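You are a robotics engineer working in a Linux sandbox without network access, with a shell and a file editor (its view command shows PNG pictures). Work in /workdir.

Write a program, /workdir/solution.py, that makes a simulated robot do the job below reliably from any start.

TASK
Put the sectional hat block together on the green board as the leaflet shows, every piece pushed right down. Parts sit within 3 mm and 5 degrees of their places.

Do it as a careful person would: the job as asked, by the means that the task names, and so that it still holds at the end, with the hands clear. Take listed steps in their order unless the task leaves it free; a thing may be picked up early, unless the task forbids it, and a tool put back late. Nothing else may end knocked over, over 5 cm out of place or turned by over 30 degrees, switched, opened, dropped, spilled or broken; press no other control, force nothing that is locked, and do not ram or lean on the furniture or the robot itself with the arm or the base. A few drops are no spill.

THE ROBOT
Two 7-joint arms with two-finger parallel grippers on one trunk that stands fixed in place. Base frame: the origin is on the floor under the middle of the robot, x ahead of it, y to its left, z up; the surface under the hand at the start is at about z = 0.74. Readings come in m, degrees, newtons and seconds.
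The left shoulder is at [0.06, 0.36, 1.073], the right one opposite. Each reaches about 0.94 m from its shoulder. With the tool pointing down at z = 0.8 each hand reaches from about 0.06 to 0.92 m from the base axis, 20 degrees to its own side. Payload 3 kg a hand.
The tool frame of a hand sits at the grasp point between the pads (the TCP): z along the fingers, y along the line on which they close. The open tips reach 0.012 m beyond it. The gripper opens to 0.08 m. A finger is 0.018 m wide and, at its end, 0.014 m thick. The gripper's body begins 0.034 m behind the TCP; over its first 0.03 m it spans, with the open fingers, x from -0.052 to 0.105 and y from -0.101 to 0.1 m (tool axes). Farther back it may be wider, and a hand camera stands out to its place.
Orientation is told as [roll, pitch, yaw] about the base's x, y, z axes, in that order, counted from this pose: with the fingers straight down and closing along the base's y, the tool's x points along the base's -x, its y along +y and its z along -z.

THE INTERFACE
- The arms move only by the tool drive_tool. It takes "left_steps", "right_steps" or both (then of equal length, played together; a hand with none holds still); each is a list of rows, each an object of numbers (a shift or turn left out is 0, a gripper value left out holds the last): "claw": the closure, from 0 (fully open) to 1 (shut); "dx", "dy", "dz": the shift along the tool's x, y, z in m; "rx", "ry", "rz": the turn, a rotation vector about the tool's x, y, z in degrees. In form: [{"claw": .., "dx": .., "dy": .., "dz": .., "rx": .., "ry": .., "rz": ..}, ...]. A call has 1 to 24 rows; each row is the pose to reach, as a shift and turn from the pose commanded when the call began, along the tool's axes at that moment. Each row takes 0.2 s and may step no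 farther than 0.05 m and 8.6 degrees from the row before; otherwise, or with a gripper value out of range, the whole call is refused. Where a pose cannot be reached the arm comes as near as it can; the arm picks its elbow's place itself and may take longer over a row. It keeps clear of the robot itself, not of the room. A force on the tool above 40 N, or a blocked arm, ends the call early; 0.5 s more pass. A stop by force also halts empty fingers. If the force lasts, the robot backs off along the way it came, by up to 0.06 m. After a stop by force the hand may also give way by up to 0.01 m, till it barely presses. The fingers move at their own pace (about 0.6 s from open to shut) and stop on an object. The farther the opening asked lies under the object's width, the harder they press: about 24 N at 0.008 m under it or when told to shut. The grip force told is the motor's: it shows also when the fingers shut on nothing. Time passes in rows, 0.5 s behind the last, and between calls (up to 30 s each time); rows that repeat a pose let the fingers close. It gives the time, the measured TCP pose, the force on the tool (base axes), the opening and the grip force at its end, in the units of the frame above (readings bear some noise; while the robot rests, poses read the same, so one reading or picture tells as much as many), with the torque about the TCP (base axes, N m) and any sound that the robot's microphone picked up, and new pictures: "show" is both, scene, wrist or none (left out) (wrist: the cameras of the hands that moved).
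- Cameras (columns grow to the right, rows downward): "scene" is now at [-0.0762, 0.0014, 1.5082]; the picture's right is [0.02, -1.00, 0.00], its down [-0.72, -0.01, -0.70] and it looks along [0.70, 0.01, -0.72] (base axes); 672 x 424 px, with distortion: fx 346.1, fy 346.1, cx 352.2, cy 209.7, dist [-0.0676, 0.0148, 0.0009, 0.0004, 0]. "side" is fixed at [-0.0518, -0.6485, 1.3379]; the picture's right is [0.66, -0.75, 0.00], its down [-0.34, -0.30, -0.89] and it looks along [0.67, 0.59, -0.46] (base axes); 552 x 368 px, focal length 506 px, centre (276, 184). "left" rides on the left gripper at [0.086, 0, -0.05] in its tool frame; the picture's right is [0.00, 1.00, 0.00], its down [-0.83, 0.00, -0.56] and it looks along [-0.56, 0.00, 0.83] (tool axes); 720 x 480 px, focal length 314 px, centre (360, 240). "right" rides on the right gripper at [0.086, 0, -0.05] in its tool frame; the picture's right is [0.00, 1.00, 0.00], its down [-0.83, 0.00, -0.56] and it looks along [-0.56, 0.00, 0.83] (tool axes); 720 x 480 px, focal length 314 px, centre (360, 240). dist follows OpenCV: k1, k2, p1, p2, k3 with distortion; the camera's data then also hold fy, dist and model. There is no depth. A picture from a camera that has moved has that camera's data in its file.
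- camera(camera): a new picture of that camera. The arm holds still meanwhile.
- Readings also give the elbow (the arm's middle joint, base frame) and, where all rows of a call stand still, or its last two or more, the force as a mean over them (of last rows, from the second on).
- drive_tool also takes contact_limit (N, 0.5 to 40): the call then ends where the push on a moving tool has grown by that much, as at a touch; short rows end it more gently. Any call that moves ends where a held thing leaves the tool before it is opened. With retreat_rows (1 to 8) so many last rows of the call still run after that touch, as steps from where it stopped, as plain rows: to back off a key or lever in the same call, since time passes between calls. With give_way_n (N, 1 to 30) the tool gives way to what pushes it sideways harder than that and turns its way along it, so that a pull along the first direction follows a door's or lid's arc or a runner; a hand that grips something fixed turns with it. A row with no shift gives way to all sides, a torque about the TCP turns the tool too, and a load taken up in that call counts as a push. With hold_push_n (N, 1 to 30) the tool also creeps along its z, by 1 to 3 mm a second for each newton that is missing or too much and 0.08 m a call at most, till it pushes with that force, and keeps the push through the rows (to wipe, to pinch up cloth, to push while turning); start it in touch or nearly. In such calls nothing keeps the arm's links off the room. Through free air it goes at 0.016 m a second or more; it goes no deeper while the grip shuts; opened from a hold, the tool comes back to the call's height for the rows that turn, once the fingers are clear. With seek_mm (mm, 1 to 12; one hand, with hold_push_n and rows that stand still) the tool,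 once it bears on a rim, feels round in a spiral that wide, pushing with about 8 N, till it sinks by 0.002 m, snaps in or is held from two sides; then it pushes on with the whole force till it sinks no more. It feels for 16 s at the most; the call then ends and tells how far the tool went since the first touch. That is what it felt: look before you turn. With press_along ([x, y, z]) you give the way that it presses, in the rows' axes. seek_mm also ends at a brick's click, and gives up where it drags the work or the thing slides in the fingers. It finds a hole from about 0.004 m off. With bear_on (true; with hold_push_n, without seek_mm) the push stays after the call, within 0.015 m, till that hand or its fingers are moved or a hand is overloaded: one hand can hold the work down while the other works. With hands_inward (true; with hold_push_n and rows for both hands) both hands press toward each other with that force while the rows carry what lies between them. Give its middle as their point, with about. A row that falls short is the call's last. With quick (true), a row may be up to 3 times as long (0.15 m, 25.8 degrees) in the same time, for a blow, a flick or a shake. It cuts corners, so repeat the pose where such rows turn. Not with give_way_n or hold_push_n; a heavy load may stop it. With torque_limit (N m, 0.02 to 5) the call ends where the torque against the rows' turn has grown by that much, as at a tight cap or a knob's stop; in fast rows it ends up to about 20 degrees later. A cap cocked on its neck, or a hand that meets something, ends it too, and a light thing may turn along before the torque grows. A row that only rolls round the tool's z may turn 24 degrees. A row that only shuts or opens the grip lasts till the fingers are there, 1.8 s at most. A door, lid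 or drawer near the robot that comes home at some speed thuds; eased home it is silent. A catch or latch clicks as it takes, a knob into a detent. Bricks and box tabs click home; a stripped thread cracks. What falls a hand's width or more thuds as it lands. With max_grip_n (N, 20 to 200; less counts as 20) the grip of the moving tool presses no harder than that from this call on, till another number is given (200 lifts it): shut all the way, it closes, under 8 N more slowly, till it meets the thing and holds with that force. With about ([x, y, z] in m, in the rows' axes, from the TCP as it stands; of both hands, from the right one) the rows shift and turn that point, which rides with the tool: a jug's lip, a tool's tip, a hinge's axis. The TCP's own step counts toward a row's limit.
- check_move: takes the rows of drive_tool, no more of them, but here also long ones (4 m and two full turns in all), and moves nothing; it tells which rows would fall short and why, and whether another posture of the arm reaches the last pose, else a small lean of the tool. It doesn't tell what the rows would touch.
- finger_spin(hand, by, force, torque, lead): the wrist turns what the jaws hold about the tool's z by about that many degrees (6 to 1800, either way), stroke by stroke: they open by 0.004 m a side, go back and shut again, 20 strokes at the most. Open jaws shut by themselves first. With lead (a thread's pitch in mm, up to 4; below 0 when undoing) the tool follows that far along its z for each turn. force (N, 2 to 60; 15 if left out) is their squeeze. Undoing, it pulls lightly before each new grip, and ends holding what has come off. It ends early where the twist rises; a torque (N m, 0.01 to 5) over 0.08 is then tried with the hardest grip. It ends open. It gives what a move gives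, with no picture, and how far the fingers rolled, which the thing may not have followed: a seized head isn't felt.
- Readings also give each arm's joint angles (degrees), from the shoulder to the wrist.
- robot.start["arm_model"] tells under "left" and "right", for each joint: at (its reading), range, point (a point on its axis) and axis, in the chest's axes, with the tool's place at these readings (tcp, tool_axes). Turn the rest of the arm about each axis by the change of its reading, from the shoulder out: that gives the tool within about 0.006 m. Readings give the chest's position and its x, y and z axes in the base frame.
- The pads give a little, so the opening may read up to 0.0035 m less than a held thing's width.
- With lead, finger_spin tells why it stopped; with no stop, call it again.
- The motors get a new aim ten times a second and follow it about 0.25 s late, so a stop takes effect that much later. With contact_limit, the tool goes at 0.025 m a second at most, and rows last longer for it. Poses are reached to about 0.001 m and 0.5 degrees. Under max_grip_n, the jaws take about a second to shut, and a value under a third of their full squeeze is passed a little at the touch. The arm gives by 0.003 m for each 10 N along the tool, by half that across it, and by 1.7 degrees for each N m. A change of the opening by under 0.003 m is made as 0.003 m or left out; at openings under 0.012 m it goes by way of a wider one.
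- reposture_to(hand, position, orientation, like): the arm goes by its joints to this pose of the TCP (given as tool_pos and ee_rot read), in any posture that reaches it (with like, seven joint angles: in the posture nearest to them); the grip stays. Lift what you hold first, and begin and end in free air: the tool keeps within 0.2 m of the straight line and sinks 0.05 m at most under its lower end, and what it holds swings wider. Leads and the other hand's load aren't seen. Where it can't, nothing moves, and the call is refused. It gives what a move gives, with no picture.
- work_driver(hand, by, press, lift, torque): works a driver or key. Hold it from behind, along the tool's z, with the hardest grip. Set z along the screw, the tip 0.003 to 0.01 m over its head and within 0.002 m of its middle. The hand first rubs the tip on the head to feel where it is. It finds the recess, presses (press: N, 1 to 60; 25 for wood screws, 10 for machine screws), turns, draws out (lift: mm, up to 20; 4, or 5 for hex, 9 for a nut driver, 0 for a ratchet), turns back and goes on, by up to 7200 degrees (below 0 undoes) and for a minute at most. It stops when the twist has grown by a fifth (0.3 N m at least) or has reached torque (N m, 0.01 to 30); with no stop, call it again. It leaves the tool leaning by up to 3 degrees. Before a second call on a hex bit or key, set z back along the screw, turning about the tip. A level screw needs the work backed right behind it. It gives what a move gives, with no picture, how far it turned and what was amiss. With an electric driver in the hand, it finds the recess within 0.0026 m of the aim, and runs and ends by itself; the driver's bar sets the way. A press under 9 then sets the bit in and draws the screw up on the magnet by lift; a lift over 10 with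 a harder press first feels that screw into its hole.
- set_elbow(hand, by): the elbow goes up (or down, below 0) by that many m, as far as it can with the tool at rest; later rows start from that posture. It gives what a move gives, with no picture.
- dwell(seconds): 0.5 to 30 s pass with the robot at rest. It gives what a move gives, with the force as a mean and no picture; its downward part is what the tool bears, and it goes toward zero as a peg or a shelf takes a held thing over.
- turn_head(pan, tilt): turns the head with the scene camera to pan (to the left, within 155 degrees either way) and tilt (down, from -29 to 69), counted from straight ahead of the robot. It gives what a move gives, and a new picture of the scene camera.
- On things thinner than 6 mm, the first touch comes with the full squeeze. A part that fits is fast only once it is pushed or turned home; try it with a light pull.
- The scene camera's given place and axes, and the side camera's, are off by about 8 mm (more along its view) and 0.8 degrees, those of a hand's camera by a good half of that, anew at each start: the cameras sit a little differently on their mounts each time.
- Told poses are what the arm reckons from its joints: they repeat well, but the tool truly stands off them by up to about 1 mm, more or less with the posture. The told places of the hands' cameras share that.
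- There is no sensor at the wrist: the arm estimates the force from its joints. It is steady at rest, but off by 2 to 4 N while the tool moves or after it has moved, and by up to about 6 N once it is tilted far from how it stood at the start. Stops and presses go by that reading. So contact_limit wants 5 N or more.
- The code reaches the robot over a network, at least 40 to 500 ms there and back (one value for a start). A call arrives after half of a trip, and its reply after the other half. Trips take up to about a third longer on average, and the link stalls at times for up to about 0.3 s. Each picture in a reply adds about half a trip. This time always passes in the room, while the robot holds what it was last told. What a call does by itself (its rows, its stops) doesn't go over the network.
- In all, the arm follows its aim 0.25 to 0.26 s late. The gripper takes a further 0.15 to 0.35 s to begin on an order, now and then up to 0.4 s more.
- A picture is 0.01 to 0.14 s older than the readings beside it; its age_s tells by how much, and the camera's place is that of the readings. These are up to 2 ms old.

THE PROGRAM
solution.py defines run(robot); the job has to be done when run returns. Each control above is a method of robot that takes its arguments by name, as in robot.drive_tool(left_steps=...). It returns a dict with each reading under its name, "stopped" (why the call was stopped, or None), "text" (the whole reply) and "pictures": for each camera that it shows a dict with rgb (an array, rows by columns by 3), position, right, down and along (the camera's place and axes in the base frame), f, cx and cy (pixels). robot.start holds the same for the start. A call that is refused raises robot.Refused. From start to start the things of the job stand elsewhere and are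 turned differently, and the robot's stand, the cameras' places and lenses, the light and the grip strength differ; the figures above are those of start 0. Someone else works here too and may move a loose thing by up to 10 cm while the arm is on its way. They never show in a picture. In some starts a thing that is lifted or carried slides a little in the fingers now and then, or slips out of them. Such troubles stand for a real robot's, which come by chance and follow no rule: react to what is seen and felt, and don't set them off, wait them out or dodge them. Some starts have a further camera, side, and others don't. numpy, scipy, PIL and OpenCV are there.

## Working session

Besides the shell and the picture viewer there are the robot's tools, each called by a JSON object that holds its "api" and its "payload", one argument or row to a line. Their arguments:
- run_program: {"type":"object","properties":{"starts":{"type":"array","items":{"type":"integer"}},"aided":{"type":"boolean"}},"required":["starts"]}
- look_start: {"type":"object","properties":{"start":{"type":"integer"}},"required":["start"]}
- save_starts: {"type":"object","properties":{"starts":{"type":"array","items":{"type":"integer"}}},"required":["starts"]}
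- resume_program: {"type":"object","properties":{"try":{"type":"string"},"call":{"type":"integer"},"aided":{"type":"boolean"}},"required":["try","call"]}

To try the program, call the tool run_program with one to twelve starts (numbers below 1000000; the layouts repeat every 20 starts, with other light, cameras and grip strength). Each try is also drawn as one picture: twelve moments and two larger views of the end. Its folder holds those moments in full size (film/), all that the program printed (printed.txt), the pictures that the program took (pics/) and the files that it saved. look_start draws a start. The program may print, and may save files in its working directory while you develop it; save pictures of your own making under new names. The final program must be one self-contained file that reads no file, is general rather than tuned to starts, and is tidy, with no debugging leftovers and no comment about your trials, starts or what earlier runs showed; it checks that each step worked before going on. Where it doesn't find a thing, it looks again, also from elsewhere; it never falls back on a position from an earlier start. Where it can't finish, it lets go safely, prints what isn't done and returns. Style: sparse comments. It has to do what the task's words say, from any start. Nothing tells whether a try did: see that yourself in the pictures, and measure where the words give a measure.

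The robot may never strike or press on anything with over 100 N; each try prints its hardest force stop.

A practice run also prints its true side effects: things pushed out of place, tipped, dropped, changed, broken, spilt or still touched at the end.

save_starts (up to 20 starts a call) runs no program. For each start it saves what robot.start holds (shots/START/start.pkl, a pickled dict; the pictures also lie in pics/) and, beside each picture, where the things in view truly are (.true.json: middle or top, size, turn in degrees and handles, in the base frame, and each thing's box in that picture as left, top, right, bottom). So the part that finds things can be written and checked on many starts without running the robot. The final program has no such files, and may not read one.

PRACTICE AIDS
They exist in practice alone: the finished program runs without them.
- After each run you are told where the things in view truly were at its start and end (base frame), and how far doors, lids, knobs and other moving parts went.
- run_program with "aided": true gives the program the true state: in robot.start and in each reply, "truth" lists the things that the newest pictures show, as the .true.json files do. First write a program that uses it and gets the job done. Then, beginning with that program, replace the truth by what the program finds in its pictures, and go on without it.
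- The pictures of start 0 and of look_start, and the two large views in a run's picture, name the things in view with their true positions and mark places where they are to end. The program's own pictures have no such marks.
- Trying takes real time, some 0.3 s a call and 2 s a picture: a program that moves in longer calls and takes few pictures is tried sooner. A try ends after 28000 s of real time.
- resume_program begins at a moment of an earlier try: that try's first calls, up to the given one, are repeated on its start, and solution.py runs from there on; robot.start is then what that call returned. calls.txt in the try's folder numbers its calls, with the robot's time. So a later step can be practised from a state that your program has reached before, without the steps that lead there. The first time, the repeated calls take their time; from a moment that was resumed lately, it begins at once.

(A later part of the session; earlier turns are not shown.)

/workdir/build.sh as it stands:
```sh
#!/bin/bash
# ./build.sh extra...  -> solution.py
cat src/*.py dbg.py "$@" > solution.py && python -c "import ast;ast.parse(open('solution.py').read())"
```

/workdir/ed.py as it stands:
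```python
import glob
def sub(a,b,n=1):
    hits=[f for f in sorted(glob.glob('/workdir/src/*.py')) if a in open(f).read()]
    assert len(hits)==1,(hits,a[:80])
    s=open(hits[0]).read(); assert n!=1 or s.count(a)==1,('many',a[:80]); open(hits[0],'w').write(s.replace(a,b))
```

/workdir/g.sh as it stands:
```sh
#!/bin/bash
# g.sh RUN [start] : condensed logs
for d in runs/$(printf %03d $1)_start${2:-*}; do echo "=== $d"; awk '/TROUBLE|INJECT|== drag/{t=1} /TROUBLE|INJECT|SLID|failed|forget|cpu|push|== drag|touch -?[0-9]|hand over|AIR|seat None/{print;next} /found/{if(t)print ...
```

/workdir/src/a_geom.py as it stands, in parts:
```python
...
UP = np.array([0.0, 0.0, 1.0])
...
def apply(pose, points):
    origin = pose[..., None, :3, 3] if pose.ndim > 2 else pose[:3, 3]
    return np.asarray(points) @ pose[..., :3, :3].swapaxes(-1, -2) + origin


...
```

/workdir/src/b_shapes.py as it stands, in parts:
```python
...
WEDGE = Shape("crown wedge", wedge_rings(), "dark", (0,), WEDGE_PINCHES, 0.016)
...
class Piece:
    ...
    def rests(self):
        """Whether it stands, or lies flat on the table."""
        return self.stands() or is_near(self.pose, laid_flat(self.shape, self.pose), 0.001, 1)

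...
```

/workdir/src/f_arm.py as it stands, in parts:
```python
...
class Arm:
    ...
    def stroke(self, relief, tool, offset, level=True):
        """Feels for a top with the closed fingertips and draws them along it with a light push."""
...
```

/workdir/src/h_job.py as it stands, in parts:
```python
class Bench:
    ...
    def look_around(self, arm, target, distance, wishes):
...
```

{"api": "run_program", "payload": {
  "starts": [110,112,113,114,116,117]
}}

```text
start 110: the program ran to its end; ended at 810 s after 402 calls; force stops 0; side effects: none; picture: runs/039_start110/film.png
truly, at the start (base frame, m): long brim piece middle [0.648, 0.064, 0.752], turned 1.0 degrees; short brim piece middle [0.64, 0.15, 0.752], turned 90.0 degrees; crown end piece middle [0.533, -0.335, 0.777], turned -80.0 degrees; crown side piece middle [0.719, -0.349, 0.777], turned -103.0 degrees; sizing slip middle [0.502, -0.526, 0.782], turned -68.0 degrees; long brim piece middle [0.609, 0.243, 0.752], turned 2.0 degrees; short brim piece middle [0.586, 0.334, 0.752], turned -88.0 degrees; crown end piece middle [0.629, -0.427, 0.777], turned -86.0 degrees; crown side piece middle [0.68, -0.507, 0.777], turned -69.0 degrees; sizing slip middle [0.515, -0.559, 0.782], turned -68.0 degrees; crown wedge middle [0.716, -0.596, 0.777], turned 87.0 degrees; slip holder middle [0.509, -0.542, 0.751], turned -68.0 degrees
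truly, at the end (base frame, m): long brim piece middle [0.556, -0.13, 0.77], turned 90.0 degrees; short brim piece middle [0.642, -0.227, 0.77], turned -90.0 degrees; crown end piece middle [0.642, -0.189, 0.795], turned -90.0 degrees; crown side piece middle [0.689, -0.13, 0.795], turned -90.0 degrees; sizing slip middle [0.644, -0.103, 0.795], turned 90.0 degrees; long brim piece middle [0.728, -0.13, 0.77], turned -90.0 degrees; short brim piece middle [0.642, -0.033, 0.77], turned 90.0 degrees; crown end piece middle [0.642, -0.07, 0.795], turned 90.0 degrees; crown side piece middle [0.595, -0.13, 0.795], turned 90.0 degrees; sizing slip middle [0.642, -0.157, 0.795], turned -90.0 degrees; crown wedge middle [0.643, -0.131, 0.795], turned 90.0 degrees; slip holder middle [0.509, -0.542, 0.751], turned -68.0 degrees; red felt flower middle [0.555, 0.515, 0.746], turned -90.0 degrees; yellow felt flower middle [0.555, 0.43, 0.746], turned -67.0 degrees; pink felt flower middle [0.64, 0.515, 0.746], turned -44.0 degrees; blue felt flower middle [0.64, 0.43, 0.746], turned -21.0 degrees
The hat block is together.

start 112: the program ran to its end; ended at 757 s after 401 calls; force stops 0; side effects: none; picture: runs/039_start112/film.png
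truly, at the start (base frame, m): long brim piece middle [0.727, 0.216, 0.752], turned 0.0 degrees; short brim piece middle [0.69, 0.3, 0.752], turned 90.0 degrees; crown end piece middle [0.616, -0.178, 0.777], turned -98.0 degrees; crown side piece middle [0.766, -0.197, 0.777], turned -120.0 degrees; sizing slip middle [0.622, -0.356, 0.782], turned -73.0 degrees; long brim piece middle [0.675, 0.386, 0.752], turned -4.0 degrees; short brim piece middle [0.731, 0.49, 0.752], turned 94.0 degrees; crown end piece middle [0.587, -0.281, 0.777], turned -92.0 degrees; crown side piece middle [0.759, -0.332, 0.777], turned -64.0 degrees; sizing slip middle [0.632, -0.391, 0.782], turned -73.0 degrees; crown wedge middle [0.774, -0.417, 0.777], turned 118.0 degrees; slip holder middle [0.627, -0.373, 0.751], turned -73.0 degrees; leaflet middle [0.941, 0.228, 0.873], turned -87.0 degrees
truly, at the end (base frame, m): long brim piece middle [0.606, 0.02, 0.77], turned 90.0 degrees; short brim piece middle [0.692, 0.117, 0.77], turned 90.0 degrees; crown end piece middle [0.692, 0.079, 0.795], turned 90.0 degrees; crown side piece middle [0.739, 0.02, 0.795], turned -90.0 degrees; sizing slip middle [0.692, -0.006, 0.795], turned -90.0 degrees; long brim piece middle [0.778, 0.02, 0.77], turned -90.0 degrees; short brim piece middle [0.692, -0.077, 0.77], turned -90.0 degrees; crown end piece middle [0.692, -0.039, 0.795], turned -90.0 degrees; crown side piece middle [0.645, 0.02, 0.795], turned 90.0 degrees; sizing slip middle [0.691, 0.046, 0.795], turned 90.0 degrees; crown wedge middle [0.693, 0.02, 0.795], turned -90.0 degrees; yellow felt flower middle [0.605, 0.58, 0.746], turned -67.0 degrees; slip holder middle [0.627, -0.373, 0.751], turned -73.0 degrees; red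 felt flower middle [0.605, 0.665, 0.746], turned -90.0 degrees; blue felt flower middle [0.69, 0.58, 0.746], turned -21.0 degrees
truly, parts that move: iron heat dial turns from 0 (shut) to 270 (open) degrees: 0 at the start, 0 to 0 on the way, 0 at the end
The hat block is together.

start 113: the program ran to its end; ended at 748 s after 378 calls; force stops 0; side effects: none; picture: runs/039_start113/film.png
truly, at the start (base frame, m): long brim piece middle [0.647, 0.214, 0.752], turned 4.0 degrees; short brim piece middle [0.69, 0.3, 0.752], turned 90.0 degrees; crown end piece middle [0.61, -0.18, 0.777], turned -89.0 degrees; crown side piece middle [0.771, -0.182, 0.777], turned -59.0 degrees; sizing slip middle [0.66, -0.376, 0.782], turned -117.0 degrees; long brim piece middle [0.69, 0.38, 0.752], turned 0.0 degrees; short brim piece middle [0.651, 0.478, 0.752], turned 81.0 degrees; crown end piece middle [0.625, -0.263, 0.777], turned 85.0 degrees; crown side piece middle [0.782, -0.423, 0.777], turned -15.0 degrees; sizing slip middle [0.644, -0.408, 0.782], turned -117.0 degrees; crown wedge middle [0.775, -0.275, 0.777], turned 26.0 degrees; slip holder middle [0.652, -0.392, 0.751], turned -117.0 degrees; leaflet middle [0.936, 0.214, 0.873], turned -88.0 degrees; gilt press button middle [0.77, 0.555, 0.747], turned -90.0 degrees; leaflet middle [0.926, -0.27, 0.873], turned 90.0 degrees; blue felt flower middle [0.69, 0.58, 0.746], turned -21.0 degrees
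truly, at the end (base frame, m): long brim piece middle [0.606, 0.02, 0.77], turned 90.0 degrees; short brim piece middle [0.692, 0.116, 0.77], turned 90.0 degrees; crown end piece middle [0.692, -0.039, 0.795], turned -90.0 degrees; crown side piece middle [0.645, 0.02, 0.795], turned 90.0 degrees; sizing slip middle [0.69, 0.046, 0.795], turned 90.0 degrees; long brim piece middle [0.778, 0.02, 0.77], turned -90.0 degrees; short brim piece middle [0.692, -0.078, 0.77], turned -90.0 degrees; crown end piece middle [0.692, 0.079, 0.795], turned 90.0 degrees; crown side piece middle [0.739, 0.02, 0.795], turned -90.0 degrees; sizing slip middle [0.69, -0.006, 0.795], turned -90.0 degrees; crown wedge middle [0.692, 0.02, 0.795], turned 90.0 degrees; yellow felt flower middle [0.605, 0.58, 0.746], turned -67.0 degrees; slip holder middle [0.652, -0.392, 0.751], turned -117.0 degrees; red felt flower middle [0.605, 0.665, 0.746], turned -90.0 degrees; blue felt flower middle [0.69, 0.58, 0.746], turned -21.0 degrees
truly, parts that move: iron heat dial turns from 0 (shut) to 270 (open) degrees: 0 at the start, 0 to 0 on the way, 0 at the end
The hat block is together.

start 114: the program ran to its end; ended at 670 s after 392 calls; force stops 0; side effects: none; picture: runs/039_start114/film.png
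truly, at the start (base frame, m): long brim piece middle [0.571, 0.11, 0.752], turned 0.0 degrees; short brim piece middle [0.59, 0.2, 0.752], turned 90.0 degrees; crown end piece middle [0.537, -0.292, 0.777], turned -98.0 degrees; crown side piece middle [0.662, -0.263, 0.777], turned -88.0 degrees; sizing slip middle [0.435, -0.483, 0.782], turned -102.0 degrees; long brim piece middle [0.59, 0.28, 0.752], turned 0.0 degrees; short brim piece middle [0.553, 0.38, 0.752], turned -83.0 degrees; crown end piece middle [0.52, -0.401, 0.777], turned -91.0 degrees; crown side piece middle [0.588, -0.473, 0.777], turned -92.0 degrees; sizing slip middle [0.428, -0.518, 0.782], turned -102.0 degrees; crown wedge middle [0.643, -0.396, 0.777], turned 36.0 degrees; leaflet middle [0.847, 0.079, 0.873], turned -91.0 degrees; slip holder middle [0.431, -0.501, 0.751], turned -102.0 degrees; gilt press button middle [0.67, 0.455, 0.747], turned -90.0 degrees
truly, at the end (base frame, m): long brim piece middle [0.506, -0.08, 0.77], turned 90.0 degrees; short brim piece middle [0.592, 0.017, 0.77], turned 90.0 degrees; crown end piece middle [0.592, -0.14, 0.795], turned -90.0 degrees; crown side piece middle [0.639, -0.081, 0.795], turned -90.0 degrees; sizing slip middle [0.592, -0.107, 0.795], turned -90.0 degrees; long brim piece middle [0.678, -0.08, 0.77], turned -90.0 degrees; short brim piece middle [0.592, -0.177, 0.77], turned -90.0 degrees; crown end piece middle [0.592, -0.021, 0.795], turned 90.0 degrees; crown side piece middle [0.545, -0.081, 0.795], turned 90.0 degrees; sizing slip middle [0.594, -0.054, 0.795], turned 90.0 degrees; crown wedge middle [0.593, -0.081, 0.795], turned 90.0 degrees; slip holder middle [0.431, -0.501, 0.751], turned -102.0 degrees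; yellow felt flower middle [0.505, 0.48, 0.746], turned -67.0 degrees; red felt flower middle [0.505, 0.565, 0.746], turned -90.0 degrees; blue felt flower middle [0.59, 0.48, 0.746], turned -21.0 degrees; pink felt flower middle [0.59, 0.565, 0.746], turned -44.0 degrees
The hat block is together.

start 116: the program ran to its end; ended at 866 s after 418 calls; force stops 0; side effects: none; picture: runs/039_start116/film.png
truly, at the start (base frame, m): long brim piece middle [0.604, 0.111, 0.752], turned 1.0 degrees; short brim piece middle [0.59, 0.2, 0.752], turned 90.0 degrees; crown end piece middle [0.491, -0.292, 0.777], turned -97.0 degrees; crown side piece middle [0.672, -0.328, 0.777], turned -110.0 degrees; sizing slip middle [0.461, -0.442, 0.782], turned -88.0 degrees; long brim piece middle [0.594, 0.296, 0.752], turned 3.0 degrees; short brim piece middle [0.63, 0.389, 0.752], turned 87.0 degrees; crown end piece middle [0.522, -0.382, 0.777], turned -90.0 degrees; crown side piece middle [0.607, -0.496, 0.777], turned -110.0 degrees; sizing slip middle [0.462, -0.478, 0.782], turned -88.0 degrees; crown wedge middle [0.433, -0.553, 0.777], turned 3.0 degrees; slip holder middle [0.462, -0.46, 0.751], turned -88.0 degrees
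truly, at the end (base frame, m): long brim piece middle [0.678, -0.08, 0.77], turned -90.0 degrees; short brim piece middle [0.592, -0.177, 0.77], turned -89.0 degrees; crown end piece middle [0.593, -0.139, 0.795], turned -90.0 degrees; crown side piece middle [0.639, -0.081, 0.795], turned -90.0 degrees; sizing slip middle [0.593, -0.107, 0.795], turned -90.0 degrees; long brim piece middle [0.506, -0.08, 0.77], turned 90.0 degrees; short brim piece middle [0.592, 0.018, 0.77], turned 90.0 degrees; crown end piece middle [0.592, -0.021, 0.795], turned 90.0 degrees; crown side piece middle [0.545, -0.081, 0.795], turned 90.0 degrees; sizing slip middle [0.59, -0.054, 0.795], turned 90.0 degrees; crown wedge middle [0.592, -0.081, 0.795], turned -90.0 degrees; slip holder middle [0.462, -0.46, 0.751], turned -88.0 degrees; yellow felt flower middle [0.505, 0.48, 0.746], turned -67.0 degrees; red felt flower middle [0.505, 0.565, 0.746], turned -90.0 degrees; blue felt flower middle [0.59, 0.48, 0.746], turned -21.0 degrees; pink felt flower middle [0.59, 0.565, 0.746], turned -44.0 degrees
Looking again: the long brim piece is no longer in its place.
The hat block is together.

start 117: the program ran to its end; ended at 686 s after 392 calls; force stops 0; side effects: none; picture: runs/039_start117/film.png
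truly, at the start (base frame, m): long brim piece middle [0.686, 0.167, 0.752], turned 2.0 degrees; short brim piece middle [0.69, 0.25, 0.752], turned 90.0 degrees; crown end piece middle [0.597, -0.239, 0.777], turned -99.0 degrees; crown side piece middle [0.724, -0.246, 0.777], turned -73.0 degrees; sizing slip middle [0.64, -0.412, 0.782], turned -90.0 degrees; long brim piece middle [0.69, 0.33, 0.752], turned 0.0 degrees; short brim piece middle [0.668, 0.425, 0.752], turned 81.0 degrees; crown end piece middle [0.624, -0.337, 0.777], turned -99.0 degrees; crown side piece middle [0.768, -0.398, 0.777], turned -87.0 degrees; sizing slip middle [0.64, -0.448, 0.782], turned -90.0 degrees; crown wedge middle [0.505, -0.486, 0.777], turned 72.0 degrees; slip holder middle [0.64, -0.43, 0.751], turned -90.0 degrees; leaflet middle [0.925, 0.193, 0.873], turned -86.0 degrees
truly, at the end (base frame, m): long brim piece middle [0.778, -0.03, 0.77], turned -90.0 degrees; short brim piece middle [0.692, -0.127, 0.77], turned -90.0 degrees; crown end piece middle [0.692, -0.089, 0.795], turned -90.0 degrees; crown side piece middle [0.645, -0.03, 0.795], turned 90.0 degrees; sizing slip middle [0.693, -0.004, 0.795], turned 90.0 degrees; long brim piece middle [0.606, -0.03, 0.77], turned 90.0 degrees; short brim piece middle [0.692, 0.067, 0.77], turned 90.0 degrees; crown end piece middle [0.692, 0.029, 0.795], turned 90.0 degrees; crown side piece middle [0.739, -0.03, 0.795], turned -90.0 degrees; sizing slip middle [0.692, -0.057, 0.795], turned -90.0 degrees; crown wedge middle [0.693, -0.03, 0.795], turned -90.0 degrees; yellow felt flower middle [0.605, 0.53, 0.746], turned -67.0 degrees; slip holder middle [0.64, -0.43, 0.751], turned -90.0 degrees; red felt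 flower middle [0.605, 0.615, 0.746], turned -90.0 degrees; blue felt flower middle [0.69, 0.53, 0.746], turned -21.0 degrees
The hat block is together.
```

```bash
cd /workdir; for s in 110 112 113 114 116 117; do echo "= $s"; awk '/== crown wedge/{t=1} t' runs/039_start$s/log.txt | grep -E "wedge aside|touch -?[0-9]|dragged|down early|inspect|press|TROUBLE|verify siz" | sed 's/ F \[.*//' | cut -c1-100; done; W=150 ./g.sh 39 | grep -v "touch"
```

```text
= 110
[312]   down early 15.3 [-0.2, 0.0, 15.4, 0.1, -0.1, 0.1]
[318]   press 0.3
[321]   inspect [0.4, 1.8, 0.1, -0.0, -0.0, 0.4] 0.63
[323]   wedge aside 1.7 0.62
[344]   down early 11.2 [0.0, 1.0, 10.9, 0.1, -0.2, -0.1]
[350]   press 0.1
[353]   inspect [0.2, -0.1, 0.1, 0.0, 0.0, -0.3] 0.65
[355]   wedge aside 1.9 0.68
[358]   touch 0.5
[359]   dragged [-0.6, -8.3, -0.4, -0.3, -0.0, 0.1]
[362]   wedge aside -1.3 0.61
[383]   down early 11.3 [-0.1, 0.5, 11.7, 0.3, 0.1, -0.1]
[389]   press -0.0
[392]   inspect [0.8, -0.9, 0.0, 0.0, 0.0, -0.2] 0.57
[399]   verify sizing slip -90 [0.2, 0.2, 0.1, -0.0, -0.0, -0.0] 0.59
[399]   verify sizing slip 90 [0.4, -2.0, 0.1, 0.0, 0.0, 0.0] 0.58
= 112
[304]   down early 14.6 [0.0, 0.8, 14.9, 0.0, 0.1, 0.1]
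[310]   press 1.0
[313]   inspect [0.6, -3.6, 0.0, -0.0, 0.0, -0.3] 0.69
[317]   wedge aside -4.1 0.64
[320]   touch 0.6
[321]   dragged [-4.9, 17.8, -1.3, 0.1, 0.2, -0.2]
[324]   wedge aside 0.8 0.58
[348]   down early 11.5 [-0.3, 0.4, 11.4, 0.3, 0.1, 0.0]
[354]   press 0.7
[357]   inspect [0.7, 0.5, 0.0, -0.0, 0.0, -0.7] 0.6
[361]   wedge aside 0.7 0.65
[383]   down early 13.0 [-0.2, 0.1, 13.3, -0.0, -0.1, -0.1]
[389]   press 0.7
[392]   inspect [0.2, -0.8, 0.0, 0.0, 0.0, -0.3] 0.54
[400]   verify sizing slip 90 [0.6, 0.6, 0.2, -0.0, 0.0, 0.0] 0.55
[400]   verify sizing slip -90 [0.1, -0.2, 0.0, 0.0, -0.0, -0.5] 0.54
= 113
[290]   down early 15.2 [-0.0, -0.0, 15.5, 0.2, -0.1, -0.1]
[296]   press 0.1
[299]   inspect [-0.1, 1.1, 0.1, -0.0, -0.0, 0.4] 0.66
[302]   wedge aside 1.0 0.61
[325]   down early 12.4 [-0.3, -0.1, 12.8, 0.1, 0.2, 0.1]
[331]   press -0.2
[334]   inspect [0.7, 1.9, 0.0, -0.0, 0.0, -0.0] 0.67
[338]   wedge aside 0.9 0.55
[360]   down early 12.7 [0.2, 0.5, 12.4, 0.1, 0.1, 0.1]
[367]   press -0.0
[370]   inspect [-0.2, -1.5, 0.0, 0.0, 0.0, 0.1] 0.58
[377]   verify sizing slip 90 [0.5, 2.1, 0.1, -0.0, -0.0, 0.1] 0.58
[377]   verify sizing slip -90 [-0.2, -1.9, 0.1, 0.0, -0.0, 0.1] 0.61
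= 114
[273]   down early 14.9 [-0.2, 0.1, 15.3, 0.1, 0.0, -0.0]
[279]   press 0.9
[282]   inspect [-0.2, 2.7, 0.0, -0.0, -0.0, 0.3] 0.7
[284]   wedge aside 2.5 0.7
[287]   touch 0.9
[288]   dragged [0.2, -11.3, -1.1, -0.3, 0.1, -0.3]
[291]   wedge aside -6.4 0.59
[294]   touch 0.7
[295]   dragged [-0.8, 19.4, -1.0, 0.3, -0.1, 0.1]
[298]   wedge aside 5.8 0.58
[301]   touch 0.9
[302]   dragged [-0.3, -18.4, -1.2, -0.3, -0.1, 0.2]
[305]   wedge aside -7.1 0.52
[308]   touch 0.8
[309]   dragged [-1.0, 19.2, -1.1, 0.3, -0.0, -0.1]
[312]   wedge aside 6.4 0.56
[315]   touch 1.0
[316]   dragged [-0.3, -18.7, -1.0, 0.0, -0.1, 0.1]
[338]   down early 12.7 [0.6, 0.1, 12.3, -0.1, -0.0, -0.0]
[344]   press 0.5
[347]   inspect [-0.8, 0.3, 0.0, -0.0, -0.0, 0.0] 0.89
[349]   wedge aside 1.0 0.52
[371]   down early 12.5 [-0.1, 1.1, 12.4, 0.2, 0.1, -0.0]
[378]   press 0.5
[381]   inspect [-0.3, -1.6, 0.0, 0.0, -0.0, -0.8] 0.49
[390]   verify sizing slip 90 [0.4, -1.5, 0.2, 0.0, 0.0, 0.3] 0.5
[390]   verify sizing slip -90 [0.6, 0.1, 0.1, 0.0, -0.0, -0.0] 0.57
= 116
[333]   down early 14.4 [-0.1, -0.1, 14.2, 0.0, 0.0, 0.3]
[339]   press 1.0
[342]   inspect [-1.0, -0.2, -0.0, 0.0, -0.0, -0.1] 0.67
[344]   wedge aside -0.1 0.69
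[367]   down early 11.6 [0.1, 1.0, 11.6, 0.0, 0.0, -0.1]
[373]   press 0.7
[376]   inspect [0.6, -0.3, 0.0, 0.0, 0.0, -0.5] 0.59
[378]   wedge aside 0.5 0.66
[399]   down early 12.4 [-0.2, 0.2, 12.4, -0.1, -0.0, 0.0]
[405]   press 0.7
[408]   inspect [-0.7, 1.0, -0.0, -0.0, 0.0, 0.3] 0.63
[416]   verify sizing slip 90 [0.0, -0.1, 0.0, -0.0, 0.0, -0.0] 0.45
[416]   verify sizing slip -90 [0.7, 0.4, -0.0, -0.0, 0.0, -0.0] 0.56
= 117
[281]   down early 15.3 [-0.2, -0.6, 15.1, -0.1, 0.1, 0.2]
[287]   press 0.1
[290]   inspect [0.4, 1.9, 0.0, -0.0, 0.0, -0.3] 0.69
[293]   wedge aside 2.1 0.62
[296]   touch 0.2
[297]   dragged [-2.2, -9.8, -0.1, -0.1, 0.1, 0.1]
[300]   wedge aside 2.2 0.62
[303]   touch 0.1
[304]   dragged [-3.0, -9.7, -0.1, 0.0, 0.0, -0.1]
[307]   wedge aside -3.5 0.62
[310]   touch 0.3
[311]   dragged [4.1, 16.8, -0.2, 0.0, 0.0, 0.1]
[314]   wedge aside -2.7 0.61
[317]   touch 0.2
[318]   dragged [3.0, 13.3, -0.2, 0.0, 0.0, 0.1]
[321]   wedge aside -0.8 0.58
[342]   down early 11.4 [0.3, 0.2, 11.9, 0.2, 0.1, -0.1]
[348]   press -0.2
[351]   inspect [0.1, -0.1, 0.0, 0.0, -0.0, 0.2] 0.36
[354]   wedge aside -0.9 0.72
[375]   down early 12.4 [0.0, -0.1, 12.0, 0.1, -0.1, -0.1]
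[381]   press -0.1
[384]   inspect [-0.1, 0.3, 0.0, 0.0, -0.0, 0.1] 0.79
[390]   verify sizing slip 90 [0.8, -0.2, 0.1, 0.0, 0.0, -0.1] 0.64
[390]   verify sizing slip -90 [-0.0, -0.4, 0.1, -0.0, 0.0, 0.0] 0.64
=== runs/039_start110
[276] == wedge seat None right cost 9.4 G [0, 0, 57] ax 0 tool [-93, 0, 0] skew 0  from (716.7 -595.5 739.9) yaw -2.7 tilt 0.0 -0.0
[402] cpu 40.826329025999996 seated 11
=== runs/039_start112
[269] == wedge seat None right cost 9.6 G [0, -8, 57] ax 0 tool [118, -5, -3] skew 0  from (774.3 -415.6 740.0) yaw -151.8 tilt -0.0 0.0
[401] cpu 48.517156117999996 seated 11
=== runs/039_start113
[227] == side seat None right cost 13.0 G [2, 8, 62] ax 0 tool [164, -3, -12] skew 4  from (780.0 -424.1 740.1) yaw 74.2 tilt -0.0 0.0
[241]   held [0.7, -0.1, 0.8, 0.3, -0.5, 0.5] 0.42 [0.1, -0.0, 1.5, 4.9, -0.4, 2.0] 0.9 SLID
[378] cpu 41.238104688 seated 11
=== runs/039_start114
[392] cpu 35.757749467 seated 11
=== runs/039_start116
[53] TROUBLE the long brim is no longer in its place 
[68]   found long brim (539.3 123.3 739.6) yaw 88.2 tilt 0.0 -0.0 0.89 none
[206] == drag end right [-0.05   0.087  0.   ] 0.0 from (521.5 -381.4 740.3) yaw -90.0 tilt -0.0 -0.0
[221]   found end (510.4 -381.9 739.5) yaw -89.3 tilt 0.0 -0.0 0.86 none
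[221] == drag end right [-0.071  0.071  0.   ] 0.0 from (510.4 -381.9 739.5) yaw -89.3 tilt 0.0 -0.0
[238]   found end (483.3 -366.0 739.8) yaw -89.9 tilt 0.0 -0.0 0.86 none
[418] cpu 59.487064630999996 seated 11
=== runs/039_start117
[392] cpu 42.567149621 seated 11
```

```bash
cd /workdir && grep -A4 "== drag" runs/039_start116/log.txt | cut -c1-170; grep "== sizing" runs/039_start114/log.txt | cut -c1-100; grep -h "^2[01][0-9] \|^22[3-6] " runs/039_start116/joints.txt | sed -n '5,12p;17,22p'
```

```text
[206] == drag crown end piece right [-0.05   0.087  0.   ] 0.0 from (521.5 -381.4 740.3) yaw -90.0 tilt -0.0 -0.0
[209]    stop: stopped in row 11 (right hand): the force on the tool changed by as much as was asked; the commanded pose now lies on the row's line, as far along as 
[209]   touch 0.3 F [0.0, -2.0, 1.7] open 0.0 t 437
[210]   dragged [48.2, 87.2, 0.9, 0.1, -0.1, -0.3] F [1.3, -1.5, -1.2] open 0.0 t 442
[221]   found crown end piece (510.4 -381.9 739.5) yaw -89.3 tilt 0.0 -0.0 0.86 none
[221] == drag crown end piece right [-0.071  0.071  0.   ] 0.0 from (510.4 -381.9 739.5) yaw -89.3 tilt 0.0 -0.0
[224]    stop: stopped in row 11 (right hand): the force on the tool changed by as much as was asked; the commanded pose now lies on the row's line, as far along as 
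[224]   touch 0.9 F [-0.7, -1.3, -0.1] open 0.0 t 476
[225]   dragged [-26.8, 96.1, -0.9, 0.2, 0.2, -0.0] F [2.7, -2.4, 4.3] open 0.0 t 482
[234]    short: right hand out of reach, approached as far as the arm can: row 1
[317] == sizing slip seat -90 right cost 3.6 G [0, 0, 76] ax 0 tool [-12, 0, 0] skew 0  from (435.4 
[349] == sizing slip seat 90 right cost 3.6 G [0, 0, 76] ax 0 tool [-12, 0, 0] skew 0  from (427.9 -
204 drive r [591, -130, 866] [0, 0, 0] [8, 23, 15, 121, -10, 37, 30] el [252, -310, 1332]
205 drive r [627, -138, 928] [0, 10, 0] [5, 26, 17, 105, -4, 60, 23] el [265, -317, 1324]
207 drive r [528, -392, 858] [0, 0, 1] [-12, 10, 8, 144, -3, 26, -2] el [194, -377, 1370]
208 drive r [528, -392, 858] [0, 0, 1] [-12, 10, 8, 144, -3, 26, -2] el [194, -377, 1370]
209 drive r [528, -392, 828] [0, 0, 1] [-11, 15, 7, 143, -5, 22, -1] el [218, -382, 1358]
210 drive r [479, -305, 826] [0, 0, 1] [-3, 10, 10, 152, -5, 18, 11] el [194, -354, 1371]
211 drive r [478, -305, 866] [0, 0, 1] [-4, 2, 11, 152, -1, 25, 8] el [154, -350, 1385]
212 drive r [485, -308, 980] [0, 10, -46] [-6, -10, 10, 143, 12, 54, 42] el [88, -348, 1398]
224 drive r [519, -390, 827] [0, 0, 60] [12, 14, -14, 145, 9, 22, -70] el [215, -348, 1360]
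225 drive r [449, -319, 827] [0, 0, 60] [20, 6, -13, 158, 4, 17, -57] el [173, -339, 1379]
226 drive r [448, -320, 866] [0, 0, 60] [20, -2, -14, 158, -1, 24, -53] el [132, -355, 1391]
```

```bash
cd /workdir && cat > /tmp/p.py <<'E'
from ed import sub
sub('''    def stroke(self, relief, tool, offset, level=True):
        """Feels for a top with the closed fingertips and draws them along it with a light push."""''','''    def stroke(self, relief, tool, offset, push, level=True):
        """Feels for a top with the closed fingertips and draws them along it, pushing down with so many N."""''')
sub('offset - 0.0015 * UP), step))','offset - GIVE * push * UP), step))')
sub('0, hold_push_n=6, press_along','0, hold_push_n=push, press_along')
sub('arm.stroke(relief, tool, stroke, piece.rests())','arm.stroke(relief, tool, stroke, 10 if piece.rests() else 6, piece.rests())')
sub('arm.stroke(relief, tool, way[1] - way[0])','arm.stroke(relief, tool, way[1] - way[0], 5)')
sub('''LEGS = np.array(''','''GIVE = 0.0003  # m per N along the tool
LEGS = np.array(''')
sub('''        for _ in range(5):
            views = self.look_around(arm, apply(goal, (0, 0, WEDGE.height))''','''        gain, before = 2.0, 0.0
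        for _ in range(5):
            views = self.look_around(arm, apply(goal, (0, 0, WEDGE.height))''')
sub('''            if abs(aside) < 0.0018 or support < 0.2:
                return
''','''            if abs(aside) < 0.0025 or support < 0.2:
                return
            gain, before = gain * (0.5 if aside * before < 0 else 1.5), aside
''')
sub('np.clip(5 * aside, -0.02, 0.02)','np.clip(gain * aside, -0.02, 0.02)')
E
PYTHONPATH=. python /tmp/p.py && ./build.sh aid.py && cp -r src src_v6
```

```text
(no output)
```

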